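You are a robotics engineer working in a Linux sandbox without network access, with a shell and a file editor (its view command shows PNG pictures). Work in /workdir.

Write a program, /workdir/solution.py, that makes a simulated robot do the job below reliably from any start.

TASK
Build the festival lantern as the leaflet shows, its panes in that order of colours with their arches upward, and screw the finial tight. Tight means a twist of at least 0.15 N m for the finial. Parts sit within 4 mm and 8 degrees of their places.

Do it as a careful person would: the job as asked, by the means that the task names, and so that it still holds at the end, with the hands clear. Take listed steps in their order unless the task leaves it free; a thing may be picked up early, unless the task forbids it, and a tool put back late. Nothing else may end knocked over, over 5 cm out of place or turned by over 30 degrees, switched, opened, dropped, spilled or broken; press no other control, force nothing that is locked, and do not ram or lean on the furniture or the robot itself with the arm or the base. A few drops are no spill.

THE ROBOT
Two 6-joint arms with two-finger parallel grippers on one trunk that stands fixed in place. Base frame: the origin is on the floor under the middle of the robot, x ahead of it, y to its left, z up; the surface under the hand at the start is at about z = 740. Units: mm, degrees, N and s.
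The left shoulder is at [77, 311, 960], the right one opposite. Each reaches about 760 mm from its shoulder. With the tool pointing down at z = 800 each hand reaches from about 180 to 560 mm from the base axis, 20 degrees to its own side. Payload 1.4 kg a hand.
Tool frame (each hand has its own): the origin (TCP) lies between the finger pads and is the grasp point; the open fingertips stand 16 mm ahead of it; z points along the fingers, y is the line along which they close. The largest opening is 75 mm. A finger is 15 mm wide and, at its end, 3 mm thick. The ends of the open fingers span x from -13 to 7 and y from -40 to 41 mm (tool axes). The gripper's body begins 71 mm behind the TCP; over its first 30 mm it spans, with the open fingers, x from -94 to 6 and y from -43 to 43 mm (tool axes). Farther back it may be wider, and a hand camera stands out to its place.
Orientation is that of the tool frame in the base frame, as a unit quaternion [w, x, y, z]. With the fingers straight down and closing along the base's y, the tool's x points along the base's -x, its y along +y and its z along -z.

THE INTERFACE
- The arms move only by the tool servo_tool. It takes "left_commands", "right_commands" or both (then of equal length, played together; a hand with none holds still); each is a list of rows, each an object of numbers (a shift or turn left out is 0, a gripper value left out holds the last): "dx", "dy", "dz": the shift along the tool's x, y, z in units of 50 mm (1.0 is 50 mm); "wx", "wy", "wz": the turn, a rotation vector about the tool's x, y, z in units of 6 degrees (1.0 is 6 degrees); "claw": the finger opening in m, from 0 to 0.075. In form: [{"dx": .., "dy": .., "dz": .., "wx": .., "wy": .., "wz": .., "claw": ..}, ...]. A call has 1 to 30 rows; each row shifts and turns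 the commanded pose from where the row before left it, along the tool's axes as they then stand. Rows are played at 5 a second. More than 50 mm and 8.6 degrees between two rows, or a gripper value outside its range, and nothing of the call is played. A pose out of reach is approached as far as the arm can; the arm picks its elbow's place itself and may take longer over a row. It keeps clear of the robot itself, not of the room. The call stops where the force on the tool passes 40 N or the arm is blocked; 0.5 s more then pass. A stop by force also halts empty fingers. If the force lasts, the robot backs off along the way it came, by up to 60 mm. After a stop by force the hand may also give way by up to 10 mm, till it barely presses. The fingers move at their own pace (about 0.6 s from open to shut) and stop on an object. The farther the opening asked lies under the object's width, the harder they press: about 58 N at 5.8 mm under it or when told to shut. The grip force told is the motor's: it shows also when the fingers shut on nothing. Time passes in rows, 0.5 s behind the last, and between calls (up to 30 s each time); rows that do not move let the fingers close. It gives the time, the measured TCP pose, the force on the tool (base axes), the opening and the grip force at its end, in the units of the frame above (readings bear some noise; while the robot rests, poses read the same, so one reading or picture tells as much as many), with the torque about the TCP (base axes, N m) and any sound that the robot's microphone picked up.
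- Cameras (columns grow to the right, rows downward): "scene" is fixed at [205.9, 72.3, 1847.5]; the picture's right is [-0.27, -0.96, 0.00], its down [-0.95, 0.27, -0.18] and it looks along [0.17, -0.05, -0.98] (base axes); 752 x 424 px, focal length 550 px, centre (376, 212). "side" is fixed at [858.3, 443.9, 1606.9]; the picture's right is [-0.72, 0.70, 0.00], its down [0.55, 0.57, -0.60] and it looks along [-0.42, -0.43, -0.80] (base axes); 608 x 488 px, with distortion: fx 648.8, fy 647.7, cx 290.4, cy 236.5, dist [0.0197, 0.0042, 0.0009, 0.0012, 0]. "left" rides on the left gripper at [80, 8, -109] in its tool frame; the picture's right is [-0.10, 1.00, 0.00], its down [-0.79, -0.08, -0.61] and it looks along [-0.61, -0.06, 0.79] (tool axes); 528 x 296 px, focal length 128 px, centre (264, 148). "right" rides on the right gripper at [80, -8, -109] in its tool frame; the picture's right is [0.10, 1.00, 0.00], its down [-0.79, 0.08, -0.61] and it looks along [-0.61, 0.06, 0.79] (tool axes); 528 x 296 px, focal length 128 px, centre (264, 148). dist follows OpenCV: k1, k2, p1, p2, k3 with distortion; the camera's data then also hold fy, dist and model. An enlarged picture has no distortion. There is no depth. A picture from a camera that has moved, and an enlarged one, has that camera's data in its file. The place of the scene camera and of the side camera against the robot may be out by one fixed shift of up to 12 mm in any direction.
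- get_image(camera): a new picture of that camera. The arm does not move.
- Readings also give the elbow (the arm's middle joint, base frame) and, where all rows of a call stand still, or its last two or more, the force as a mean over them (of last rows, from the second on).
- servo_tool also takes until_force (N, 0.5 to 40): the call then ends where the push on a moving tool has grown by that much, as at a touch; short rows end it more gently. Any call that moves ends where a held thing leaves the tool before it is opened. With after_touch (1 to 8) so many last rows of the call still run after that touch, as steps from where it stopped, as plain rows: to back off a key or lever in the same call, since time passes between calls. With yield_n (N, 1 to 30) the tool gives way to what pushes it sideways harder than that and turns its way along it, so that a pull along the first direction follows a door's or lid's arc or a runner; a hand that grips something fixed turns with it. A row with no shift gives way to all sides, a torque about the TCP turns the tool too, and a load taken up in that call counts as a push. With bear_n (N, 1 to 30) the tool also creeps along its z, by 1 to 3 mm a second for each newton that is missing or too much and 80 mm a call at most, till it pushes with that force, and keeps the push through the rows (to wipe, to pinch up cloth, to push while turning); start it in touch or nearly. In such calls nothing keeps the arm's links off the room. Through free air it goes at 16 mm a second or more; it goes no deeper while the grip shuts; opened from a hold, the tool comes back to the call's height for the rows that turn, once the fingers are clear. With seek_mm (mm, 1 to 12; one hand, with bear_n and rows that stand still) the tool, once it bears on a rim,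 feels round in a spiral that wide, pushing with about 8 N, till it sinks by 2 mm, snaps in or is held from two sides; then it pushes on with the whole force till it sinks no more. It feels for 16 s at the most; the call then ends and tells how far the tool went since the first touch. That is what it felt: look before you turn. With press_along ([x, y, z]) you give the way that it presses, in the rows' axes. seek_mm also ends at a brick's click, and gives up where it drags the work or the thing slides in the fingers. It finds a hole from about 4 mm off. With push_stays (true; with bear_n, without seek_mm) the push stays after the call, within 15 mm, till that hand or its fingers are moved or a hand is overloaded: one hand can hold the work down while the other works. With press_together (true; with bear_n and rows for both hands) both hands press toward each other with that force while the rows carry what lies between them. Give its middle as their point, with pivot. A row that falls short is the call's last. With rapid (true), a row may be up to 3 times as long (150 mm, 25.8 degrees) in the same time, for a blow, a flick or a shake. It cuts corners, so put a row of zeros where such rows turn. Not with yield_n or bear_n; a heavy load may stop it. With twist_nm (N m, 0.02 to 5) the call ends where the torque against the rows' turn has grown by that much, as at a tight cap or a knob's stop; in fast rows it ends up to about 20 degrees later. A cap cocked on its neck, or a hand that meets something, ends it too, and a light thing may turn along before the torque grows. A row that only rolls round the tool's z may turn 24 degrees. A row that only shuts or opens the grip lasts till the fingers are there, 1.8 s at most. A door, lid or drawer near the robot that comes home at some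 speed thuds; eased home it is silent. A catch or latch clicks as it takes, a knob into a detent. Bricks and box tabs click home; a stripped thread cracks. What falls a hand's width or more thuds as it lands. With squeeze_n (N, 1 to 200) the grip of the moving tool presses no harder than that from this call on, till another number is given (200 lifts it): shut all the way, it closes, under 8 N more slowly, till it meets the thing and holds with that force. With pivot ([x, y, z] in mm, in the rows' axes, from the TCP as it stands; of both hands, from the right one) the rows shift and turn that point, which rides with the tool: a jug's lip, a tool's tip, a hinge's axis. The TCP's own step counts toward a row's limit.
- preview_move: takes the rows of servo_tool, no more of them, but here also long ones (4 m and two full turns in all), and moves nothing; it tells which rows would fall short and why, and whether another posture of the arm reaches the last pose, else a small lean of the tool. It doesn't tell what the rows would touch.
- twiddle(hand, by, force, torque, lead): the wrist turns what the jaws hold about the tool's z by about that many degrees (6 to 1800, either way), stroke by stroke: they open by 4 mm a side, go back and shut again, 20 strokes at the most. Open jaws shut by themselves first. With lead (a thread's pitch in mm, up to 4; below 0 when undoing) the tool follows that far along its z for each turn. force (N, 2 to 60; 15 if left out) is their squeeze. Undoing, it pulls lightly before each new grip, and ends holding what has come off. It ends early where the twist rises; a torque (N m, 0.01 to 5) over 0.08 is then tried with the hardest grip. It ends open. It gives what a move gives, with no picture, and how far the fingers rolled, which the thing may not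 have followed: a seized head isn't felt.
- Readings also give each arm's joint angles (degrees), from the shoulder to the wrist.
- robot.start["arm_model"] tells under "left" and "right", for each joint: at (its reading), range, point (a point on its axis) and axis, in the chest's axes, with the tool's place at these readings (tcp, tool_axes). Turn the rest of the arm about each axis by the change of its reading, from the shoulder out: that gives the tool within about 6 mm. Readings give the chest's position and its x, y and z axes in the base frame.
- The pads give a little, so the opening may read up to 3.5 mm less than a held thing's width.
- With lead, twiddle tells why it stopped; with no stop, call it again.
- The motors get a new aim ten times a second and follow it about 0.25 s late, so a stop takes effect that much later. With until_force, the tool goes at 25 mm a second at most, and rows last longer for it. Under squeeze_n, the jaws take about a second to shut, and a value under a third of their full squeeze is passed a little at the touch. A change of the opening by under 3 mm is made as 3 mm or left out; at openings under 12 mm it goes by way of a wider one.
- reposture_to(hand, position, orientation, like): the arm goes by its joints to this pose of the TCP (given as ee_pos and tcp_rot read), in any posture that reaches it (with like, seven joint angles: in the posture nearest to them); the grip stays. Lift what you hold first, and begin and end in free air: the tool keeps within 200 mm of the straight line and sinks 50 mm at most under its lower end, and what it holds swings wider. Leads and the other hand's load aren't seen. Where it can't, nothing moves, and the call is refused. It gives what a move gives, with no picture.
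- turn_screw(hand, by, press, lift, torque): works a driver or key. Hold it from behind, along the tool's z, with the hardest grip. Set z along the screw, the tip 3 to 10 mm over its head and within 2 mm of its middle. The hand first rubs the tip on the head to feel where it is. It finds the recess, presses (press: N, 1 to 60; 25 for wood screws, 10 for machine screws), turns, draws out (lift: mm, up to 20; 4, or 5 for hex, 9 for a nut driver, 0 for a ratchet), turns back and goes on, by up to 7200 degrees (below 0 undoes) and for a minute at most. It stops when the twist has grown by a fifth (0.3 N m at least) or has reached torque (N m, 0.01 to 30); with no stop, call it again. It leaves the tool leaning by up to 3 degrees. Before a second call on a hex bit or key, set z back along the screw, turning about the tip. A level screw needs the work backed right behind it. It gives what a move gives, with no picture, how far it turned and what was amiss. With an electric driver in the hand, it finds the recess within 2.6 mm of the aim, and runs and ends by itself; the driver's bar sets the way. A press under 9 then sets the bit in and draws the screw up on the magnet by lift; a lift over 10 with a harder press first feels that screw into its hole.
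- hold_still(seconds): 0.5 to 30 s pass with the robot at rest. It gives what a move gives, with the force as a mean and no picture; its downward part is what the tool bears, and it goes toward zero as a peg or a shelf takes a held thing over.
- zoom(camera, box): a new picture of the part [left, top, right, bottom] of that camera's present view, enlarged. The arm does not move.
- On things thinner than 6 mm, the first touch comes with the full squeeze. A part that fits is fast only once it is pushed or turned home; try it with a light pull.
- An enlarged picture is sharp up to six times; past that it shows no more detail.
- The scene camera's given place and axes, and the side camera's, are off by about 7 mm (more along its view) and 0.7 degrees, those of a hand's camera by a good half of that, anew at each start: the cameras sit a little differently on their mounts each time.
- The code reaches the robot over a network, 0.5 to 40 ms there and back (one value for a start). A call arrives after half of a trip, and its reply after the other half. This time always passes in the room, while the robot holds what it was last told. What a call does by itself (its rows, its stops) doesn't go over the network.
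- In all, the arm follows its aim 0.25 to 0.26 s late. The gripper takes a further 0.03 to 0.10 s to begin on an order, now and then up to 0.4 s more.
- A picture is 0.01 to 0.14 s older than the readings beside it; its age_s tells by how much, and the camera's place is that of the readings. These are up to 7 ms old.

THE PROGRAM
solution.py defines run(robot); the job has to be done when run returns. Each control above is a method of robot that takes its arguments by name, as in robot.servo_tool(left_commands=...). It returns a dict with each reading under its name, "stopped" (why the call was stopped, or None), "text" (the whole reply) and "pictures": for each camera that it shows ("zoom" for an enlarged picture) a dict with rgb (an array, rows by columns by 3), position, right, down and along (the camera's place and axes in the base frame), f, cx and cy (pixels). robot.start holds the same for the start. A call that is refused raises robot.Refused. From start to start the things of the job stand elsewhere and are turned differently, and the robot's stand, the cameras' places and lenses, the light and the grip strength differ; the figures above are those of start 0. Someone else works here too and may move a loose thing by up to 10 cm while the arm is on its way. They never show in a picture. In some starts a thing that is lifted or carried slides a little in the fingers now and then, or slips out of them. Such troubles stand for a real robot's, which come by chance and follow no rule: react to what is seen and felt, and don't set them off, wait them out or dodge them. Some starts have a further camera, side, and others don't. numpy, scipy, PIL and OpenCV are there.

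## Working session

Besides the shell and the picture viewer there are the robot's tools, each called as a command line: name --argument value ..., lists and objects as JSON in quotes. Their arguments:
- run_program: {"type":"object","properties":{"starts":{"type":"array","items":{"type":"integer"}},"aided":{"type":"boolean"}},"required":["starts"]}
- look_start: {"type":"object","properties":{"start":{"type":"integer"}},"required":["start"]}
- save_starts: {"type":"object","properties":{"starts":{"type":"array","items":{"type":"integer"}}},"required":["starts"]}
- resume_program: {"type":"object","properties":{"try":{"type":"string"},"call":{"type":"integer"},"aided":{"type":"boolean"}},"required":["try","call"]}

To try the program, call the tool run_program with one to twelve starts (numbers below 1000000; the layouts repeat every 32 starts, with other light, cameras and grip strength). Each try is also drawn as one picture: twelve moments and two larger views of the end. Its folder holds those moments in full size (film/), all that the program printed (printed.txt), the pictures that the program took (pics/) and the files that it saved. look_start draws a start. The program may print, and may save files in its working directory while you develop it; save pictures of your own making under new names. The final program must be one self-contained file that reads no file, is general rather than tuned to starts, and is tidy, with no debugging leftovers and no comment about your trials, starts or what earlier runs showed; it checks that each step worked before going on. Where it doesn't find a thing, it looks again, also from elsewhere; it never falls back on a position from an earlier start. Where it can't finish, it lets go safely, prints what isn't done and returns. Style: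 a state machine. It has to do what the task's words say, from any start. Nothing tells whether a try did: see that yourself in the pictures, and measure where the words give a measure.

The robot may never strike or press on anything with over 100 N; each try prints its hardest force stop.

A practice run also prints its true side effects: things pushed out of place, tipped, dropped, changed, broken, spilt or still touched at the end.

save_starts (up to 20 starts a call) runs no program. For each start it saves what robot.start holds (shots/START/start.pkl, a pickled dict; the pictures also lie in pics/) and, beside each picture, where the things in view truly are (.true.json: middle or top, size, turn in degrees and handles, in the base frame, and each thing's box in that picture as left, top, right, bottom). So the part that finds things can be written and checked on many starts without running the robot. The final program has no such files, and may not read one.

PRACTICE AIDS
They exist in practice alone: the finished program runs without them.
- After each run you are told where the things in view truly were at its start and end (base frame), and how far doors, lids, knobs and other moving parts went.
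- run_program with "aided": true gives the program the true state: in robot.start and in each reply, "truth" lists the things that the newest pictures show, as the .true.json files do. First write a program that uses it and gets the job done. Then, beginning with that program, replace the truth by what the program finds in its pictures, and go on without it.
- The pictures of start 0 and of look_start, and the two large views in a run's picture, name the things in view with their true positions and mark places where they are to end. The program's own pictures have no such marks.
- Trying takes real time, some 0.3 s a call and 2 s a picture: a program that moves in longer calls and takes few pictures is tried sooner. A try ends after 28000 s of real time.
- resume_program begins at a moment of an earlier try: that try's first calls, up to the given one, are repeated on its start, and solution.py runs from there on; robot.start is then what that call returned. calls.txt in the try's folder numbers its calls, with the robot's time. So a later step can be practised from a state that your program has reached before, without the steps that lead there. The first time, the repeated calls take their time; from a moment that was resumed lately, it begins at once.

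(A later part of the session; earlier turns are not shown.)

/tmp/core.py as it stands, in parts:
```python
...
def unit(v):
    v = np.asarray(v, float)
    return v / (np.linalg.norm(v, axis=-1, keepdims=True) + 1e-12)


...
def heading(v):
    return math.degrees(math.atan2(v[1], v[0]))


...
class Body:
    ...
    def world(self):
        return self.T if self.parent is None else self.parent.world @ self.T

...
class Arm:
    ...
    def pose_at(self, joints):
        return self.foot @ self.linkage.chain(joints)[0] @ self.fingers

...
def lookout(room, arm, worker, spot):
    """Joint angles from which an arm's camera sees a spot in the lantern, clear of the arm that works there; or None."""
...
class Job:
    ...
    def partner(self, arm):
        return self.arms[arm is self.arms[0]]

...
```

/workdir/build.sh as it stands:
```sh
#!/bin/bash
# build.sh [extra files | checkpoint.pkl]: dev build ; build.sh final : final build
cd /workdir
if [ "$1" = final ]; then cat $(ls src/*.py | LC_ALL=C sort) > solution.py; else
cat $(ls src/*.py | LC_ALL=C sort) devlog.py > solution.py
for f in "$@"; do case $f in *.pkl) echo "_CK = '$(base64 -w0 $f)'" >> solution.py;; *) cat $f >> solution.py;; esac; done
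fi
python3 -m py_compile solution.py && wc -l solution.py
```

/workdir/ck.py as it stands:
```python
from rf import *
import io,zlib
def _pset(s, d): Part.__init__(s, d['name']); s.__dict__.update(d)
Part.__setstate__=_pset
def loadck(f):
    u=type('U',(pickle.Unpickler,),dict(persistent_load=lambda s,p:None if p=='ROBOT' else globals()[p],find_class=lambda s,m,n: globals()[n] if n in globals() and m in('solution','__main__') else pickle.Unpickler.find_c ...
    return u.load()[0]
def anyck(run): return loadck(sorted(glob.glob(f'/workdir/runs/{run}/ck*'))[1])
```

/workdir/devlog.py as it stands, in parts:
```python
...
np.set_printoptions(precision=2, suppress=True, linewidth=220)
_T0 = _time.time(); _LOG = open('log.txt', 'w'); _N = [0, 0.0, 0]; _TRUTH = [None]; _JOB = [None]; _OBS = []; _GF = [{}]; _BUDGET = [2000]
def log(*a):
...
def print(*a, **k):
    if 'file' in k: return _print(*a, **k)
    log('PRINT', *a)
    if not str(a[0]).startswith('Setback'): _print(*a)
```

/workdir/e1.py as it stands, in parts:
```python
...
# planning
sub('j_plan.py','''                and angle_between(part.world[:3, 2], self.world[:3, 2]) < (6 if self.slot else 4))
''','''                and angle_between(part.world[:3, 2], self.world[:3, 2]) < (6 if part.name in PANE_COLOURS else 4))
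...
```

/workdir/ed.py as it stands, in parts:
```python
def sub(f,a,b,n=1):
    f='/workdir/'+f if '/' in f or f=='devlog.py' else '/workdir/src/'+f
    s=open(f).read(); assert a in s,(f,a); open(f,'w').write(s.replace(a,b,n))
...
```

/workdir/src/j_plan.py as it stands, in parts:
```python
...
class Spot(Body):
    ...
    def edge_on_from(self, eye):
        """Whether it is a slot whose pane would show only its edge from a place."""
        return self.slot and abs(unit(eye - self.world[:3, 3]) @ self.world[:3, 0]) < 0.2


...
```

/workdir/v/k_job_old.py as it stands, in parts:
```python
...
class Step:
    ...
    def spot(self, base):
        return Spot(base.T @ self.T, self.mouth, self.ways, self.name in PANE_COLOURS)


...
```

```bash
cd /workdir && export OMP_NUM_THREADS=1 OPENBLAS_NUM_THREADS=1; cat > t_look.py <<'E'
from ck import *
class Any:
    def edge_on_from(s,e): return False
for run in ('049_start128','049_start130','049_start131','049_start134','049_start135','049_start137','049_start143'):
    out=[]
    for f in sorted(glob.glob(f'runs/{run}/ck*fit*')):
        j=loadck(f)
        if not j.put.spot.slot or not j.put.spot.parent: continue
        o=j.partner(j.arm); r=[]
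        for sp in (Any(),j.put.spot):
            q=lookout(j.room,o,j.arm,sp)
            if q is None: r.append('None')
            else:
                e=(o.pose_at(q)@o.eye.body.T)[:3,3]; r.append(f'{heading(e):.0f}/{abs(unit(e-j.put.spot.world[:3,3])@j.put.spot.world[:3,0]):.2f}')
        s=f'{heading(j.put.spot.T[:3,3]):.0f}{j.arm.side[0]}:'+('W' if j.witness else '-')+' '+'>'.join(r)
        if not out or out[-1]!=s: out.append(s)
    print(run[-3:],' | '.join(out))
E
python3 t_look.py | cut -c1-400
```

```text
128 -60r:W 126/0.84>126/0.84 | 0l:W -131/0.62>-131/0.62 | -120l:W -131/0.77>-131/0.77 | 60l:W -131/0.83>-131/0.83 | 180l:W -131/0.45>-131/0.45 | 120l:W -116/0.55>-116/0.55
130 
131 0l:W -129/0.60>-129/0.60 | -60l:W -99/0.57>-99/0.57 | 60l:W -129/0.83>-129/0.83 | -120l:W -129/0.82>-129/0.82 | 120l:W -114/0.57>-114/0.57 | 180l:W -129/0.42>-129/0.42 | 180l:W -114/0.18>-129/0.42 | 180l:W -99/0.02>-129/0.42 | 180l:W -129/0.42>-129/0.42 | 180l:W -114/0.18>-129/0.42 | 180l:W -129/0.46>-129/0.46
134 -60l:W -100/0.56>-100/0.56 | 0l:W -130/0.60>-130/0.60 | -120l:W -130/0.77>-130/0.77 | 60l:W -130/0.83>-130/0.83 | 180l:W -115/0.23>-115/0.23 | 180l:W -115/0.22>-115/0.22 | 180l:W -100/0.01>-85/0.21 | 180l:W -100/0.01>-85/0.22 | 180l:W -115/0.23>-115/0.23 | 180l:W -115/0.22>-115/0.22 | 120l:W -115/0.56>-115/0.56 | 180l:W -115/0.20>-85/0.21 | 0l:W -130/0.60>-130/0.60
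135 -60r:W 126/0.84>126/0.84 | 0l:W -139/0.68>-139/0.68 | -120l:W -109/0.77>-109/0.77 | 60l:W -139/0.80>-139/0.80 | 180l:W -94/0.08>-139/0.55 | 120r:W 126/0.78>126/0.78
137 -60r:W 122/0.84>122/0.84 | 0l:W -127/0.58>-127/0.58 | -120l:W -127/0.78>-127/0.78 | 60l:W -127/0.83>-127/0.83 | 180l:W -127/0.40>-127/0.40 | 120l:W -112/0.59>-112/0.59
143 -120l:W -136/0.75>-136/0.75 | 60l:W -136/0.81>-136/0.81 | 180l:W -106/0.08>-136/0.51 | 120l:W -136/0.31>-136/0.31 | -60r:W 132/0.82>132/0.82 | 120l:W -137/0.31>-137/0.31 | 0r:W 133/0.63>133/0.63 | 180l:W -107/0.08>-137/0.51
```

```bash
cd /workdir && export OMP_NUM_THREADS=1 OPENBLAS_NUM_THREADS=1; python3 - <<'E'
from ed import *
sub('j_plan.py',"@ self.world[:3, 0]) < 0.2\n","@ self.world[:3, 0]) < 0.28\n")
E
python3 t_look.py | cut -c1-400 | grep -E "^(134|143|135|131)"
```

```text
131 0l:W -129/0.60>-129/0.60 | -60l:W -99/0.57>-99/0.57 | 60l:W -129/0.83>-129/0.83 | -120l:W -129/0.82>-129/0.82 | 120l:W -114/0.57>-114/0.57 | 180l:W -129/0.42>-129/0.42 | 180l:W -114/0.18>-129/0.42 | 180l:W -99/0.02>-129/0.42 | 180l:W -129/0.42>-129/0.42 | 180l:W -114/0.18>-129/0.42 | 180l:W -129/0.46>-129/0.46
134 -60l:W -100/0.56>-100/0.56 | 0l:W -130/0.60>-130/0.60 | -120l:W -130/0.77>-130/0.77 | 60l:W -130/0.83>-130/0.83 | 180l:W -115/0.23>-130/0.47 | 180l:W -115/0.22>-130/0.46 | 180l:W -100/0.01>-130/0.43 | 180l:W -115/0.23>-130/0.46 | 180l:W -115/0.22>-130/0.46 | 120l:W -115/0.56>-115/0.56 | 180l:W -115/0.20>-130/0.43 | 0l:W -130/0.60>-130/0.60
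135 -60r:W 126/0.84>126/0.84 | 0l:W -139/0.68>-139/0.68 | -120l:W -109/0.77>-109/0.77 | 60l:W -139/0.80>-139/0.80 | 180l:W -94/0.08>-139/0.55 | 120r:W 126/0.78>126/0.78
143 -120l:W -136/0.75>-136/0.75 | 60l:W -136/0.81>-136/0.81 | 180l:W -106/0.08>-136/0.51 | 120l:W -136/0.31>-136/0.31 | -60r:W 132/0.82>132/0.82 | 120l:W -137/0.31>-137/0.31 | 0r:W 133/0.63>133/0.63 | 180l:W -107/0.08>-137/0.51
```

```bash
cd /workdir && ls runs/049_start140/ck043* && cat > xb.py <<'E'
_BUDGET[0] = 600
E
./build.sh runs/049_start140/ck0433_recover.pkl xb.py
```

```text
runs/049_start140/ck0433_recover.pkl
runs/049_start140/ck0434_examine.pkl
2915 solution.py
```

resume_program --try "049_start140" --call 433 --aided true

```text
start 140: the program ran to its end; ended at 517 s after 168 calls; force stops 0; side effects: lantern pane1 is still touched; picture: runs/050_start140/film.png
truly, at the start (base frame, mm): lantern pillar middle [465.0, 215.0, 802.0], turned -90.0 degrees; lantern pane middle [465.0, 342.0, 792.0], turned -90.0 degrees; lantern pillar middle [540.0, 215.0, 802.0], turned -90.0 degrees; lantern pane middle [540.0, 422.0, 792.0], turned -90.0 degrees; lantern pillar middle [615.0, 215.0, 802.0], turned -90.0 degrees; lantern pane middle [540.0, 342.0, 792.0], turned -90.0 degrees; lantern pillar middle [465.0, 270.0, 802.0], turned -90.0 degrees; lantern pane middle [615.0, 422.0, 792.0], turned -90.0 degrees; lantern pillar middle [540.0, 270.0, 802.0], turned -90.0 degrees; lantern pane middle [615.0, 342.0, 792.0], turned -90.0 degrees; lantern pillar middle [615.0, 270.0, 802.0], turned -90.0 degrees; lantern pane middle [465.0, 422.0, 792.0], turned -90.0 degrees; candle holder middle [401.0, 178.0, 757.0], turned 155.0 degrees; battery candle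 middle [341.0, -10.0, 766.0], turned -133.0 degrees; roof ring middle [621.0, -139.0, 755.0], turned 7.0 degrees; lantern dome middle [678.0, -339.0, 794.0], turned 132.0 degrees
truly, at the end (base frame, mm): lantern pillar middle [623.0, 37.0, 818.0], turned -110.0 degrees; lantern pane middle [465.0, 342.0, 792.0], turned -90.0 degrees; lantern pillar middle [565.0, 4.0, 818.0], turned -119.0 degrees; lantern pane middle [539.0, 422.0, 823.0], turned -90.0 degrees; lantern pillar middle [508.0, 37.0, 818.0], turned -119.0 degrees; lantern pane middle [540.0, 342.0, 792.0], turned -90.0 degrees; lantern pillar middle [623.0, 103.0, 818.0], turned -111.0 degrees; lantern pane middle [615.0, 422.0, 792.0], turned -90.0 degrees; lantern pillar middle [565.0, 136.0, 818.0], turned -110.0 degrees; lantern pane middle [615.0, 342.0, 792.0], turned -90.0 degrees; lantern pillar middle [508.0, 103.0, 818.0], turned -80.0 degrees; lantern pane middle [465.0, 422.0, 792.0], turned -90.0 degrees; candle holder middle [566.0, 71.0, 773.0], turned 115.0 degrees; battery candle middle [567.0, 71.0, 799.0], turned -108.0 degrees; roof ring middle [621.0, -139.0, 755.0], turned 7.0 degrees; lantern dome middle [678.0, -339.0, 794.0], turned 132.0 degrees
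```

```bash
cd /workdir && grep -aE "STATE|SETBACK|DOUBTFUL|STOPPED|FIND|take " runs/050_start140/log.txt | cut -c1-210 | head -50
```

```text
[ 433  397.6] STATE recover pillar sb1 rt364
[ 436  397.6]   FIND find_in_hand True pillar [ 59.87 200.23   2.39] ax[-7.9   0.15] | est-true [ 2.56 -0.63  0.88] tilt 0 z0.99 perched False moved 10.6 0s
[ 436  397.6] SETBACK recover the pillar has slid in the fingers
[ 436  397.6] STATE recover pillar sb2 rt368
[ 436  397.6] STATE plan pillar sb2 rt368
[ 436  397.6]    take l at [ 50. 200.   0.] tilt50 w14.4 c1.5 q[  3.  41.  99. -10.  93.   2.] | put l at [-100.  200.    0.] tilt43 w7.6 c0.9 q[  4.  14. 128.  -3.  93.   4.]
[ 436  397.6] STATE carry pillar sb2 rt371
[ 440  405.1]   FIND find_in_hand True pillar [-100.69  200.52   31.01] ax[-0.05  0.14] | est-true [ 2.26 -0.36  0.01] tilt 8 z1.00 perched False moved 0.6 0s
[ 440  405.1] STATE fit pillar sb2 rt384
[ 444  407.4]   FIND find_in_hand True pillar [-100.22  200.4    14.86] ax[-0.    0.16] | est-true [ 2.78 -0.45  0.86] tilt 8 z1.00 perched False moved 1.3 0s
[ 448  409.1]   FIND find_in_hand True pillar [-108.56  200.32   11.11] ax[9.38 0.01] | est-true [ 1.12 -0.67 -0.61] tilt 11 z0.99 perched False moved 4.3 0s
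[ 448  409.1] SETBACK fit the pillar has slid in the fingers
[ 448  409.1] STATE recover pillar sb3 rt392
[ 450  412.1] STATE plan pillar sb3 rt395
[ 450  412.1]    take l at [ 50. 200.   0.] tilt50 w14.4 c1.5 q[  3.  41. 100. -10.  93.   2.] | put l at [-100.  145.    0.] tilt53 w7.6 c0.8 q[ 12.  12. 139. -21.  92.   1.]
[ 450  412.1] STATE carry pillar sb3 rt398
[ 453  417.1] STATE fit pillar sb3 rt403
[ 469  425.1]   FIND find_in_hand True pillar [-100.57  146.03   15.57] ax[ 1.25 -0.39] | est-true [ 0.59 -0.33 -1.45] tilt 2 z1.00 perched False moved 1.8 0s
[ 482  431.8]   FIND find_in_hand True pillar [-104.73  146.29   11.13] ax[ 4.63 -0.58] | est-true [ 0.55 -0.25 -1.04] tilt 5 z1.00 perched False moved 6.1 0s
[ 482  431.8] SETBACK fit the pillar has slid in the fingers
[ 482  431.8] STATE recover pillar sb4 rt431
[ 484  434.9] STATE plan pillar sb4 rt435
[ 484  434.9]    take l at [ 50. 200.   0.] tilt50 w14.4 c1.5 q[  3.  41. 100. -10.  93.   2.] | put l at [-25. 200.   0.] tilt58 w7.6 c0.9 q[  4.  24. 127. -27.  94.   2.]
[ 484  434.9] STATE carry pillar sb4 rt438
[ 487  440.0] STATE fit pillar sb4 rt443
[ 505  450.4] STATE release pillar sb4 rt463
[ 512  456.1] STATE check pillar sb4 rt475
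[ 516  456.1] STATE choose pillar sb4.5 rt478
[ 516  456.1] STATE plan pillar sb4.5 rt478
[ 516  456.1]    take l at [-25. 200.  -0.] tilt40 w14.4 c1.1 q[  3.  31. 110.   0.  93.   3.] | put l at [-57.  33.  16.] tilt40 w14.4 c1.2 q[ 24.  31. 106.   5.  92.   4.]
[ 516  456.1] STATE fetch pillar sb4.5 rt480
[ 536  474.9] STATE carry pillar sb4.5 rt500
[ 540  478.5] STATE fit pillar sb4.5 rt506
[ 576  495.1] STATE release pillar sb4.5 rt543
[ 581  499.5] STATE check pillar sb4.5 rt554
[ 587  499.5] STATE choose pillar sb4.5 rt558
[ 587  499.5] STATE plan green sb0 rt558
[ 587  499.5]    take l at [-25. 352.   0.] tilt35 w4 c4.6 q[ -8.  54.  62.  60. 125.  80.] | put l at [57.  0. 16.] tilt39 w4 c23.2 q[ 19.  54.  62.  36.  63. -69.]
[ 587  499.5] STATE fetch green sb0 rt559
```

```bash
cd /workdir && sed -i 's/_BUDGET = \[2000\]/_BUDGET = [2400]/' devlog.py && ./build.sh && rm -rf src_051 && cp -r src src_051
```

```text
2913 solution.py
```

run_program --starts '[162,163,164,166,169,170,171,172,174,177,181,182]' --aided true

```text
start 162: the program ran to its end; ended at 1154 s after 1052 calls; force stops 0; side effects: none; picture: runs/051_start162/film.png
truly, at the start (base frame, mm): lantern pillar middle [365.0, 65.0, 802.0], turned -90.0 degrees; lantern pane middle [365.0, 192.0, 792.0], turned -90.0 degrees; lantern pillar middle [440.0, 65.0, 802.0], turned -90.0 degrees; lantern pane middle [440.0, 272.0, 792.0], turned -90.0 degrees; lantern pillar middle [515.0, 65.0, 802.0], turned -90.0 degrees; lantern pane middle [440.0, 192.0, 792.0], turned -90.0 degrees; lantern pillar middle [365.0, 120.0, 802.0], turned -90.0 degrees; lantern pane middle [515.0, 272.0, 792.0], turned -90.0 degrees; lantern pillar middle [440.0, 120.0, 802.0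], turned -90.0 degrees; lantern pane middle [515.0, 192.0, 792.0], turned -90.0 degrees; lantern pillar middle [515.0, 120.0, 802.0], turned -90.0 degrees; lantern pane middle [365.0, 272.0, 792.0], turned -90.0 degrees; candle holder middle [329.0, -5.0, 757.0], turned 96.0 degrees; battery candle middle [245.0, -17.0, 770.0], turned -35.0 degrees; roof ring middle [455.0, -347.0, 755.0], turned -90.0 degrees; lantern dome middle [481.0, -522.0, 790.0], turned 106.0 degrees
truly, at the end (base frame, mm): lantern pillar middle [480.0, -11.0, 815.0], turned -57.0 degrees; lantern pane middle [496.0, -130.0, 808.0], turned -150.0 degrees; lantern pillar middle [523.0, -46.0, 818.0], turned -152.0 degrees; lantern pane middle [598.0, -80.0, 749.0], turned -78.0 degrees; lantern pillar middle [523.0, -112.0, 818.0], turned -97.0 degrees; lantern pane middle [440.0, 192.0, 792.0], turned -90.0 degrees; lantern pillar middle [466.0, -145.0, 818.0], turned -130.0 degrees; lantern pane middle [515.0, 272.0, 792.0], turned -90.0 degrees; lantern pillar middle [409.0, -113.0, 818.0], turned -94.0 degrees; lantern pane middle [515.0, 192.0, 792.0], turned -90.0 degrees; lantern pillar middle [441.0, -100.0, 779.0], turned -163.0 degrees; lantern pane middle [365.0, 272.0, 792.0], turned -90.0 degrees; candle holder middle [467.0, -79.0, 773.0], turned 56.0 degrees; battery candle middle [467.0, -79.0, 799.0], turned -124.0 degrees; roof ring middle [455.0, -347.0, 755.0], turned -91.0 degrees; lantern dome middle [481.0, -522.0, 790.0], turned 106.0 degrees
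Not done: pillar, pillar, green, blue, blue, green, pink, ring, dome, bead, finial

start 163: the program ran to its end; ended at 1686 s after 1728 calls; force stops 0; side effects: none; picture: runs/051_start163/film.png
truly, at the start (base frame, mm): lantern pillar middle [465.0, 215.0, 802.0], turned -90.0 degrees; lantern pane middle [465.0, 342.0, 792.0], turned -90.0 degrees; lantern pillar middle [540.0, 215.0, 802.0], turned -90.0 degrees; lantern pane middle [540.0, 422.0, 792.0], turned -90.0 degrees; lantern pillar middle [615.0, 215.0, 802.0], turned -90.0 degrees; lantern pane middle [540.0, 342.0, 792.0], turned -90.0 degrees; lantern pillar middle [465.0, 270.0, 802.0], turned -90.0 degrees; lantern pane middle [615.0, 422.0, 792.0], turned -90.0 degrees; lantern pillar middle [540.0, 270.0, 802.0], turned -90.0 degrees; lantern pane middle [615.0, 342.0, 792.0], turned -90.0 degrees; lantern pillar middle [615.0, 270.0, 802.0], turned -90.0 degrees; lantern pane middle [465.0, 422.0, 792.0], turned -90.0 degrees; candle holder middle [434.0, 47.0, 757.0], turned 87.0 degrees; battery candle middle [351.0, -155.0, 771.0], turned 16.0 degrees; roof ring middle [517.0, -179.0, 755.0], turned -14.0 degrees; lantern dome middle [454.0, -382.0, 790.0], turned 48.0 degrees
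truly, at the end (base frame, mm): lantern pillar middle [624.0, 36.0, 818.0], turned -109.0 degrees; lantern pane middle [595.0, 22.0, 808.0], turned -151.0 degrees; lantern pillar middle [566.0, 4.0, 818.0], turned -124.0 degrees; lantern pane middle [622.0, 68.0, 808.0], turned 89.0 degrees; lantern pillar middle [509.0, 38.0, 818.0], turned -124.0 degrees; lantern pane middle [537.0, 20.0, 808.0], turned 149.0 degrees; lantern pillar middle [625.0, 102.0, 818.0], turned -113.0 degrees; lantern pane middle [540.0, 118.0, 808.0], turned -151.0 degrees; lantern pillar middle [568.0, 136.0, 818.0], turned -110.0 degrees; lantern pane middle [510.0, 70.0, 808.0], turned 89.0 degrees; lantern pillar middle [510.0, 103.0, 818.0], turned -107.0 degrees; lantern pane middle [596.0, 117.0, 808.0], turned 149.0 degrees; candle holder middle [567.0, 69.0, 773.0], turned 84.0 degrees; battery candle middle [568.0, 69.0, 799.0], turned 75.0 degrees; roof ring middle [567.0, 69.0, 861.0], turned 29.0 degrees; lantern dome middle [567.0, 69.0, 905.0], turned 55.0 degrees
The finial is tight: 0.26 N m.
The lantern is built.

start 164: the program ran to its end; ended at 1602 s after 1621 calls; force stops 0; side effects: none; picture: runs/051_start164/film.png
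truly, at the start (base frame, mm): lantern pillar middle [365.0, 115.0, 802.0], turned -90.0 degrees; lantern pane middle [365.0, 242.0, 792.0], turned -90.0 degrees; lantern pillar middle [440.0, 115.0, 802.0], turned -90.0 degrees; lantern pane middle [440.0, 322.0, 792.0], turned -90.0 degrees; lantern pillar middle [515.0, 115.0, 802.0], turned -90.0 degrees; lantern pane middle [440.0, 242.0, 792.0], turned -90.0 degrees; lantern pillar middle [365.0, 170.0, 802.0], turned -90.0 degrees; lantern pane middle [515.0, 322.0, 792.0], turned -90.0 degrees; lantern pillar middle [440.0, 170.0, 802.0], turned -90.0 degrees; lantern pane middle [515.0, 242.0, 792.0], turned -90.0 degrees; lantern pillar middle [515.0, 170.0, 802.0], turned -90.0 degrees; lantern pane middle [365.0, 322.0, 792.0], turned -90.0 degrees; candle holder middle [339.0, 14.0, 757.0], turned 61.0 degrees; battery candle middle [344.0, -77.0, 775.0], turned 105.0 degrees; roof ring middle [520.0, -244.0, 755.0], turned 17.0 degrees; lantern dome middle [431.0, -427.0, 794.0], turned -45.0 degrees
truly, at the end (base frame, mm): lantern pillar middle [525.0, -64.0, 818.0], turned -119.0 degrees; lantern pane middle [495.0, -78.0, 808.0], turned -151.0 degrees; lantern pillar middle [526.0, 3.0, 818.0], turned -123.0 degrees; lantern pane middle [523.0, -31.0, 808.0], turned 89.0 degrees; lantern pillar middle [468.0, 36.0, 818.0], turned -125.0 degrees; lantern pane middle [497.0, 17.0, 808.0], turned -31.0 degrees; lantern pillar middle [467.0, -96.0, 818.0], turned -127.0 degrees; lantern pane middle [440.0, 20.0, 808.0], turned -151.0 degrees; lantern pillar middle [411.0, -62.0, 818.0], turned -134.0 degrees; lantern pane middle [411.0, -30.0, 808.0], turned -91.0 degrees; lantern pillar middle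 [411.0, 4.0, 818.0], turned -127.0 degrees; lantern pane middle [438.0, -81.0, 808.0], turned 149.0 degrees; candle holder middle [468.0, -29.0, 773.0], turned -12.0 degrees; battery candle middle [468.0, -30.0, 799.0], turned -159.0 degrees; roof ring middle [468.0, -30.0, 861.0], turned -30.0 degrees; lantern dome middle [468.0, -30.0, 905.0], turned -51.0 degrees
The finial is tight: 0.28 N m.
The lantern is built.

start 166: the program ran to its end; ended at 1461 s after 1469 calls; force stops 0; side effects: none; picture: runs/051_start166/film.png
truly, at the start (base frame, mm): lantern pillar middle [415.0, 165.0, 802.0], turned -90.0 degrees; lantern pane middle [415.0, 292.0, 792.0], turned -90.0 degrees; lantern pillar middle [490.0, 165.0, 802.0], turned -90.0 degrees; lantern pane middle [490.0, 372.0, 792.0], turned -90.0 degrees; lantern pillar middle [565.0, 165.0, 802.0], turned -90.0 degrees; lantern pane middle [490.0, 292.0, 792.0], turned -90.0 degrees; lantern pillar middle [415.0, 220.0, 802.0], turned -90.0 degrees; lantern pane middle [565.0, 372.0, 792.0], turned -90.0 degrees; lantern pillar middle [490.0, 220.0, 802.0], turned -90.0 degrees; lantern pane middle [565.0, 292.0, 792.0], turned -90.0 degrees; lantern pillar middle [565.0, 220.0, 802.0], turned -90.0 degrees; lantern pane middle [415.0, 372.0, 792.0], turned -90.0 degrees; candle holder middle [305.0, 78.0, 754.0], turned -59.0 degrees; battery candle middle [376.0, -472.0, 766.0], turned -148.0 degrees; roof ring middle [556.0, -171.0, 755.0], turned 170.0 degrees; lantern dome middle [593.0, -416.0, 791.0], turned -159.0 degrees
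truly, at the end (base frame, mm): lantern pillar middle [574.0, -15.0, 818.0], turned -126.0 degrees; lantern pane middle [545.0, -29.0, 808.0], turned 29.0 degrees; lantern pillar middle [575.0, 51.0, 818.0], turned -116.0 degrees; lantern pane middle [573.0, 18.0, 808.0], turned 89.0 degrees; lantern pillar middle [519.0, 85.0, 818.0], turned -124.0 degrees; lantern pane middle [546.0, 68.0, 808.0], turned -31.0 degrees; lantern pillar middle [516.0, -47.0, 818.0], turned -127.0 degrees; lantern pane middle [489.0, 69.0, 808.0], turned -151.0 degrees; lantern pillar middle [460.0, -13.0, 818.0], turned -152.0 degrees; lantern pane middle [461.0, 20.0, 808.0], turned -91.0 degrees; lantern pillar middle [461.0, 53.0, 818.0], turned -130.0 degrees; lantern pane middle [489.0, -29.0, 808.0], turned 149.0 degrees; candle holder middle [518.0, 19.0, 773.0], turned -142.0 degrees; battery candle middle [518.0, 20.0, 799.0], turned -92.0 degrees; roof ring middle [517.0, 19.0, 861.0], turned -151.0 degrees; lantern dome middle [517.0, 19.0, 905.0], turned -151.0 degrees
The finial is tight: 0.28 N m.
The lantern is built.

start 169: the program ran to its end; ended at 1504 s after 1391 calls; force stops 0; side effects: none; picture: runs/051_start169/film.png
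truly, at the start (base frame, mm): lantern pillar middle [315.0, 115.0, 802.0], turned -90.0 degrees; lantern pane middle [315.0, 242.0, 792.0], turned -90.0 degrees; lantern pillar middle [390.0, 115.0, 802.0], turned -90.0 degrees; lantern pane middle [390.0, 322.0, 792.0], turned -90.0 degrees; lantern pillar middle [465.0, 115.0, 802.0], turned -90.0 degrees; lantern pane middle [390.0, 242.0, 792.0], turned -90.0 degrees; lantern pillar middle [315.0, 170.0, 802.0], turned -90.0 degrees; lantern pane middle [465.0, 322.0, 792.0], turned -90.0 degrees; lantern pillar middle [390.0, 170.0, 802.0], turned -90.0 degrees; lantern pane middle [465.0, 242.0, 792.0], turned -90.0 degrees; lantern pillar middle [465.0, 170.0, 802.0], turned -90.0 degrees; lantern pane middle [315.0, 322.0, 792.0], turned -90.0 degrees; candle holder middle [241.0, -38.0, 757.0], turned 87.0 degrees; battery candle middle [200.0, -336.0, 771.0], turned 48.0 degrees; roof ring middle [357.0, -230.0, 755.0], turned 98.0 degrees; lantern dome middle [422.0, -401.0, 794.0], turned 175.0 degrees
truly, at the end (base frame, mm): lantern pillar middle [472.0, -64.0, 818.0], turned -127.0 degrees; lantern pane middle [444.0, -80.0, 808.0], turned -150.0 degrees; lantern pillar middle [473.0, 2.0, 818.0], turned -139.0 degrees; lantern pane middle [471.0, -31.0, 808.0], turned 90.0 degrees; lantern pillar middle [416.0, 35.0, 818.0], turned -140.0 degrees; lantern pane middle [444.0, 18.0, 808.0], turned -30.0 degrees; lantern pillar middle [415.0, -96.0, 818.0], turned -115.0 degrees; lantern pane middle [388.0, 18.0, 808.0], turned -150.0 degrees; lantern pillar middle [358.0, -63.0, 818.0], turned -129.0 degrees; lantern pane middle [360.0, -30.0, 808.0], turned -90.0 degrees; lantern pillar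 middle [359.0, 3.0, 818.0], turned -138.0 degrees; lantern pane middle [387.0, -78.0, 808.0], turned 150.0 degrees; candle holder middle [415.0, -31.0, 773.0], turned 149.0 degrees; battery candle middle [416.0, -31.0, 799.0], turned -142.0 degrees; roof ring middle [416.0, -31.0, 861.0], turned 89.0 degrees; lantern dome middle [415.0, -31.0, 905.0], turned 133.0 degrees
The finial is tight: 0.27 N m.
The lantern is built.

start 170: the program ran to its end; ended at 1605 s after 1433 calls; force stops 0; side effects: none; picture: runs/051_start170/film.png
truly, at the start (base frame, mm): lantern pillar middle [365.0, 115.0, 802.0], turned -90.0 degrees; lantern pane middle [365.0, 242.0, 792.0], turned -90.0 degrees; lantern pillar middle [440.0, 115.0, 802.0], turned -90.0 degrees; lantern pane middle [440.0, 322.0, 792.0], turned -90.0 degrees; lantern pillar middle [515.0, 115.0, 802.0], turned -90.0 degrees; lantern pane middle [440.0, 242.0, 792.0], turned -90.0 degrees; lantern pillar middle [365.0, 170.0, 802.0], turned -90.0 degrees; lantern pane middle [515.0, 322.0, 792.0], turned -90.0 degrees; lantern pillar middle [440.0, 170.0, 802.0], turned -90.0 degrees; lantern pane middle [515.0, 242.0, 792.0], turned -90.0 degrees; lantern pillar middle [515.0, 170.0, 802.0], turned -90.0 degrees; lantern pane middle [365.0, 322.0, 792.0], turned -90.0 degrees; candle holder middle [306.0, 84.0, 757.0], turned 64.0 degrees; battery candle middle [295.0, -74.0, 775.0], turned 139.0 degrees; roof ring middle [480.0, -230.0, 755.0], turned -90.0 degrees; lantern dome middle [600.0, -399.0, 792.0], turned 149.0 degrees
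truly, at the end (base frame, mm): lantern pillar middle [523.0, -63.0, 818.0], turned -125.0 degrees; lantern pane middle [495.0, -79.0, 808.0], turned -151.0 degrees; lantern pillar middle [524.0, 3.0, 818.0], turned -118.0 degrees; lantern pane middle [522.0, -30.0, 808.0], turned 89.0 degrees; lantern pillar middle [467.0, 36.0, 818.0], turned -121.0 degrees; lantern pane middle [495.0, 18.0, 808.0], turned -31.0 degrees; lantern pillar middle [466.0, -95.0, 818.0], turned -121.0 degrees; lantern pane middle [439.0, 19.0, 808.0], turned -151.0 degrees; lantern pillar middle [409.0, -62.0, 818.0], turned -129.0 degrees; lantern pane middle [411.0, -29.0, 808.0], turned -91.0 degrees; lantern pillar middle [410.0, 4.0, 818.0], turned -130.0 degrees; lantern pane middle [438.0, -77.0, 808.0], turned 149.0 degrees; candle holder middle [466.0, -30.0, 773.0], turned 34.0 degrees; battery candle middle [466.0, -30.0, 799.0], turned -128.0 degrees; roof ring middle [467.0, -29.0, 861.0], turned -91.0 degrees; lantern dome middle [466.0, -29.0, 905.0], turned 180.0 degrees
The finial is tight: 0.29 N m.
The lantern is built.

start 171: the program ran to its end; ended at 1499 s after 1499 calls; force stops 0; side effects: none; picture: runs/051_start171/film.png
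truly, at the start (base frame, mm): lantern pillar middle [415.0, 165.0, 802.0], turned -90.0 degrees; lantern pane middle [415.0, 292.0, 792.0], turned -90.0 degrees; lantern pillar middle [490.0, 165.0, 802.0], turned -90.0 degrees; lantern pane middle [490.0, 372.0, 792.0], turned -90.0 degrees; lantern pillar middle [565.0, 165.0, 802.0], turned -90.0 degrees; lantern pane middle [490.0, 292.0, 792.0], turned -90.0 degrees; lantern pillar middle [415.0, 220.0, 802.0], turned -90.0 degrees; lantern pane middle [565.0, 372.0, 792.0], turned -90.0 degrees; lantern pillar middle [490.0, 220.0, 802.0], turned -90.0 degrees; lantern pane middle [565.0, 292.0, 792.0], turned -90.0 degrees; lantern pillar middle [565.0, 220.0, 802.0], turned -90.0 degrees; lantern pane middle [415.0, 372.0, 792.0], turned -90.0 degrees; candle holder middle [304.0, -38.0, 754.0], turned -35.0 degrees; battery candle middle [385.0, -404.0, 771.0], turned 54.0 degrees; roof ring middle [569.0, -205.0, 755.0], turned -70.0 degrees; lantern dome middle [622.0, -410.0, 791.0], turned 9.0 degrees
truly, at the end (base frame, mm): lantern pillar middle [574.0, -15.0, 818.0], turned -110.0 degrees; lantern pane middle [544.0, -29.0, 808.0], turned 29.0 degrees; lantern pillar middle [575.0, 52.0, 818.0], turned -104.0 degrees; lantern pane middle [572.0, 19.0, 808.0], turned 89.0 degrees; lantern pillar middle [518.0, 85.0, 818.0], turned -111.0 degrees; lantern pane middle [545.0, 67.0, 808.0], turned -31.0 degrees; lantern pillar middle [516.0, -47.0, 818.0], turned -136.0 degrees; lantern pane middle [490.0, 68.0, 808.0], turned -151.0 degrees; lantern pillar middle [459.0, -14.0, 818.0], turned -136.0 degrees; lantern pane middle [460.0, 20.0, 808.0], turned 90.0 degrees; lantern pillar middle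 [460.0, 53.0, 818.0], turned -116.0 degrees; lantern pane middle [487.0, -30.0, 808.0], turned 149.0 degrees; candle holder middle [517.0, 20.0, 773.0], turned -110.0 degrees; battery candle middle [517.0, 20.0, 799.0], turned 156.0 degrees; roof ring middle [517.0, 19.0, 861.0], turned -91.0 degrees; lantern dome middle [518.0, 20.0, 905.0], turned 17.0 degrees
The finial is tight: 0.27 N m.
The lantern is built.

start 172: the program ran to its end; ended at 1500 s after 1521 calls; force stops 0; side effects: none; picture: runs/051_start172/film.png
truly, at the start (base frame, mm): lantern pillar middle [465.0, 215.0, 802.0], turned -90.0 degrees; lantern pane middle [465.0, 342.0, 792.0], turned -90.0 degrees; lantern pillar middle [540.0, 215.0, 802.0], turned -90.0 degrees; lantern pane middle [540.0, 422.0, 792.0], turned -90.0 degrees; lantern pillar middle [615.0, 215.0, 802.0], turned -90.0 degrees; lantern pane middle [540.0, 342.0, 792.0], turned -90.0 degrees; lantern pillar middle [465.0, 270.0, 802.0], turned -90.0 degrees; lantern pane middle [615.0, 422.0, 792.0], turned -90.0 degrees; lantern pillar middle [540.0, 270.0, 802.0], turned -90.0 degrees; lantern pane middle [615.0, 342.0, 792.0], turned -90.0 degrees; lantern pillar middle [615.0, 270.0, 802.0], turned -90.0 degrees; lantern pane middle [465.0, 422.0, 792.0], turned -90.0 degrees; candle holder middle [401.0, 178.0, 757.0], turned 155.0 degrees; battery candle middle [341.0, -10.0, 766.0], turned -133.0 degrees; roof ring middle [621.0, -139.0, 755.0], turned 7.0 degrees; lantern dome middle [678.0, -339.0, 794.0], turned 132.0 degrees
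truly, at the end (base frame, mm): lantern pillar middle [624.0, 36.0, 818.0], turned -119.0 degrees; lantern pane middle [595.0, 21.0, 808.0], turned -151.0 degrees; lantern pillar middle [566.0, 3.0, 818.0], turned -124.0 degrees; lantern pane middle [623.0, 68.0, 808.0], turned 89.0 degrees; lantern pillar middle [510.0, 37.0, 818.0], turned -124.0 degrees; lantern pane middle [539.0, 20.0, 808.0], turned 149.0 degrees; lantern pillar middle [625.0, 101.0, 818.0], turned -105.0 degrees; lantern pane middle [541.0, 118.0, 808.0], turned -151.0 degrees; lantern pillar middle [568.0, 135.0, 818.0], turned -97.0 degrees; lantern pane middle [511.0, 70.0, 808.0], turned 89.0 degrees; lantern pillar middle [511.0, 103.0, 818.0], turned -107.0 degrees; lantern pane middle [596.0, 117.0, 808.0], turned 149.0 degrees; candle holder middle [568.0, 69.0, 773.0], turned -16.0 degrees; battery candle middle [569.0, 69.0, 799.0], turned -98.0 degrees; roof ring middle [567.0, 69.0, 861.0], turned 29.0 degrees; lantern dome middle [567.0, 69.0, 905.0], turned 110.0 degrees
The finial is tight: 0.26 N m.
The lantern is built.

start 174: the program ran to its end; ended at 1519 s after 1473 calls; force stops 0; side effects: none; picture: runs/051_start174/film.png
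truly, at the start (base frame, mm): lantern pillar middle [415.0, 65.0, 802.0], turned -90.0 degrees; lantern pane middle [415.0, 192.0, 792.0], turned -90.0 degrees; lantern pillar middle [490.0, 65.0, 802.0], turned -90.0 degrees; lantern pane middle [490.0, 272.0, 792.0], turned -90.0 degrees; lantern pillar middle [565.0, 65.0, 802.0], turned -90.0 degrees; lantern pane middle [490.0, 192.0, 792.0], turned -90.0 degrees; lantern pillar middle [415.0, 120.0, 802.0], turned -90.0 degrees; lantern pane middle [565.0, 272.0, 792.0], turned -90.0 degrees; lantern pillar middle [490.0, 120.0, 802.0], turned -90.0 degrees; lantern pane middle [565.0, 192.0, 792.0], turned -90.0 degrees; lantern pillar middle [565.0, 120.0, 802.0], turned -90.0 degrees; lantern pane middle [415.0, 272.0, 792.0], turned -90.0 degrees; candle holder middle [372.0, -68.0, 757.0], turned -55.0 degrees; battery candle middle [355.0, -156.0, 775.0], turned -7.0 degrees; roof ring middle [530.0, -280.0, 755.0], turned -90.0 degrees; lantern dome middle [599.0, -451.0, 794.0], turned 149.0 degrees
truly, at the end (base frame, mm): lantern pillar middle [574.0, -113.0, 818.0], turned -134.0 degrees; lantern pane middle [544.0, -128.0, 808.0], turned -151.0 degrees; lantern pillar middle [575.0, -47.0, 818.0], turned -98.0 degrees; lantern pane middle [572.0, -81.0, 808.0], turned -91.0 degrees; lantern pillar middle [518.0, -13.0, 818.0], turned -108.0 degrees; lantern pane middle [546.0, -32.0, 808.0], turned -31.0 degrees; lantern pillar middle [516.0, -145.0, 818.0], turned -134.0 degrees; lantern pane middle [491.0, -31.0, 808.0], turned -151.0 degrees; lantern pillar middle [460.0, -111.0, 818.0], turned -133.0 degrees; lantern pane middle [460.0, -79.0, 808.0], turned -90.0 degrees; lantern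 pillar middle [460.0, -46.0, 818.0], turned -129.0 degrees; lantern pane middle [488.0, -129.0, 808.0], turned -30.0 degrees; candle holder middle [518.0, -79.0, 773.0], turned 59.0 degrees; battery candle middle [518.0, -79.0, 799.0], turned 108.0 degrees; roof ring middle [517.0, -79.0, 861.0], turned -91.0 degrees; lantern dome middle [517.0, -79.0, 905.0], turned 89.0 degrees
The finial is tight: 0.28 N m.
The lantern is built.

start 177: the program ran to its end; ended at 1595 s after 1574 calls; force stops 0; side effects: none; picture: runs/051_start177/film.png
truly, at the start (base frame, mm): lantern pillar middle [415.0, 165.0, 802.0], turned -90.0 degrees; lantern pane middle [415.0, 292.0, 792.0], turned -90.0 degrees; lantern pillar middle [490.0, 165.0, 802.0], turned -90.0 degrees; lantern pane middle [490.0, 372.0, 792.0], turned -90.0 degrees; lantern pillar middle [565.0, 165.0, 802.0], turned -90.0 degrees; lantern pane middle [490.0, 292.0, 792.0], turned -90.0 degrees; lantern pillar middle [415.0, 220.0, 802.0], turned -90.0 degrees; lantern pane middle [565.0, 372.0, 792.0], turned -90.0 degrees; lantern pillar middle [490.0, 220.0, 802.0], turned -90.0 degrees; lantern pane middle [565.0, 292.0, 792.0], turned -90.0 degrees; lantern pillar middle [565.0, 220.0, 802.0], turned -90.0 degrees; lantern pane middle [415.0, 372.0, 792.0], turned -90.0 degrees; candle holder middle [416.0, -255.0, 757.0], turned -24.0 degrees; battery candle middle [386.0, -431.0, 766.0], turned -111.0 degrees; roof ring middle [530.0, -180.0, 755.0], turned -90.0 degrees; lantern dome middle [579.0, -351.0, 794.0], turned -147.0 degrees
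truly, at the end (base frame, mm): lantern pillar middle [573.0, -14.0, 818.0], turned -107.0 degrees; lantern pane middle [544.0, -28.0, 808.0], turned 29.0 degrees; lantern pillar middle [574.0, 52.0, 818.0], turned -121.0 degrees; lantern pane middle [572.0, 19.0, 808.0], turned 89.0 degrees; lantern pillar middle [518.0, 86.0, 818.0], turned -113.0 degrees; lantern pane middle [545.0, 68.0, 808.0], turned -31.0 degrees; lantern pillar middle [516.0, -46.0, 818.0], turned -124.0 degrees; lantern pane middle [490.0, 69.0, 808.0], turned -151.0 degrees; lantern pillar middle [459.0, -12.0, 818.0], turned -134.0 degrees; lantern pane middle [459.0, 21.0, 808.0], turned 89.0 degrees; lantern pillar middle [460.0, 54.0, 818.0], turned -127.0 degrees; lantern pane middle [488.0, -29.0, 808.0], turned 149.0 degrees; candle holder middle [517.0, 20.0, 773.0], turned -33.0 degrees; battery candle middle [517.0, 20.0, 799.0], turned -47.0 degrees; roof ring middle [516.0, 20.0, 861.0], turned -32.0 degrees; lantern dome middle [516.0, 20.0, 905.0], turned 166.0 degrees
The finial is tight: 0.26 N m.
The lantern is built.

start 181: the program ran to its end; ended at 1478 s after 1451 calls; force stops 0; side effects: none; picture: runs/051_start181/film.png
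truly, at the start (base frame, mm): lantern pillar middle [415.0, 65.0, 802.0], turned -90.0 degrees; lantern pane middle [415.0, 192.0, 792.0], turned -90.0 degrees; lantern pillar middle [490.0, 65.0, 802.0], turned -90.0 degrees; lantern pane middle [490.0, 272.0, 792.0], turned -90.0 degrees; lantern pillar middle [565.0, 65.0, 802.0], turned -90.0 degrees; lantern pane middle [490.0, 192.0, 792.0], turned -90.0 degrees; lantern pillar middle [415.0, 120.0, 802.0], turned -90.0 degrees; lantern pane middle [565.0, 272.0, 792.0], turned -90.0 degrees; lantern pillar middle [490.0, 120.0, 802.0], turned -90.0 degrees; lantern pane middle [565.0, 192.0, 792.0], turned -90.0 degrees; lantern pillar middle [565.0, 120.0, 802.0], turned -90.0 degrees; lantern pane middle [415.0, 272.0, 792.0], turned -90.0 degrees; candle holder middle [312.0, -198.0, 756.0], turned 71.0 degrees; battery candle middle [352.0, -267.0, 775.0], turned -141.0 degrees; roof ring middle [530.0, -280.0, 755.0], turned -90.0 degrees; lantern dome middle [387.0, -473.0, 794.0], turned -24.0 degrees
truly, at the end (base frame, mm): lantern pillar middle [573.0, -114.0, 818.0], turned -134.0 degrees; lantern pane middle [545.0, -131.0, 808.0], turned -150.0 degrees; lantern pillar middle [573.0, -48.0, 818.0], turned -89.0 degrees; lantern pane middle [571.0, -80.0, 808.0], turned -90.0 degrees; lantern pillar middle [516.0, -14.0, 818.0], turned -110.0 degrees; lantern pane middle [545.0, -31.0, 808.0], turned -31.0 degrees; lantern pillar middle [515.0, -146.0, 818.0], turned -132.0 degrees; lantern pane middle [489.0, -31.0, 808.0], turned -150.0 degrees; lantern pillar middle [458.0, -112.0, 818.0], turned -132.0 degrees; lantern pane middle [460.0, -79.0, 808.0], turned -90.0 degrees; lantern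 pillar middle [459.0, -46.0, 818.0], turned -128.0 degrees; lantern pane middle [487.0, -129.0, 808.0], turned -31.0 degrees; candle holder middle [515.0, -80.0, 773.0], turned -88.0 degrees; battery candle middle [515.0, -80.0, 799.0], turned 98.0 degrees; roof ring middle [516.0, -80.0, 861.0], turned -31.0 degrees; lantern dome middle [515.0, -81.0, 905.0], turned -50.0 degrees
The finial is tight: 0.27 N m.
The lantern is built.

start 182: the program ran to its end; ended at 1592 s after 1647 calls; force stops 0; side effects: none; picture: runs/051_start182/film.png
truly, at the start (base frame, mm): lantern pillar middle [415.0, 115.0, 802.0], turned -90.0 degrees; lantern pane middle [415.0, 242.0, 792.0], turned -90.0 degrees; lantern pillar middle [490.0, 115.0, 802.0], turned -90.0 degrees; lantern pane middle [490.0, 322.0, 792.0], turned -90.0 degrees; lantern pillar middle [565.0, 115.0, 802.0], turned -90.0 degrees; lantern pane middle [490.0, 242.0, 792.0], turned -90.0 degrees; lantern pillar middle [415.0, 170.0, 802.0], turned -90.0 degrees; lantern pane middle [565.0, 322.0, 792.0], turned -90.0 degrees; lantern pillar middle [490.0, 170.0, 802.0], turned -90.0 degrees; lantern pane middle [565.0, 242.0, 792.0], turned -90.0 degrees; lantern pillar middle [565.0, 170.0, 802.0], turned -90.0 degrees; lantern pane middle [415.0, 322.0, 792.0], turned -90.0 degrees; candle holder middle [311.0, 61.0, 756.0], turned 107.0 degrees; battery candle middle [332.0, -129.0, 775.0], turned 75.0 degrees; roof ring middle [381.0, -295.0, 755.0], turned -161.0 degrees; lantern dome middle [556.0, -424.0, 794.0], turned 2.0 degrees
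truly, at the end (base frame, mm): lantern pillar middle [573.0, -63.0, 818.0], turned -128.0 degrees; lantern pane middle [543.0, -78.0, 808.0], turned 29.0 degrees; lantern pillar middle [574.0, 2.0, 818.0], turned -111.0 degrees; lantern pane middle [572.0, -31.0, 808.0], turned 89.0 degrees; lantern pillar middle [518.0, 37.0, 818.0], turned -117.0 degrees; lantern pane middle [545.0, 18.0, 808.0], turned -31.0 degrees; lantern pillar middle [516.0, -96.0, 818.0], turned -139.0 degrees; lantern pane middle [490.0, 19.0, 808.0], turned -151.0 degrees; lantern pillar middle [459.0, -62.0, 818.0], turned -115.0 degrees; lantern pane middle [460.0, -29.0, 808.0], turned -91.0 degrees; lantern pillar middle [460.0, 4.0, 818.0], turned -131.0 degrees; lantern pane middle [486.0, -80.0, 808.0], turned 149.0 degrees; candle holder middle [516.0, -29.0, 773.0], turned -54.0 degrees; battery candle middle [516.0, -28.0, 799.0], turned 53.0 degrees; roof ring middle [517.0, -30.0, 861.0], turned -91.0 degrees; lantern dome middle [517.0, -29.0, 905.0], turned -74.0 degrees
The finial is tight: 0.27 N m.
The lantern is built.
```

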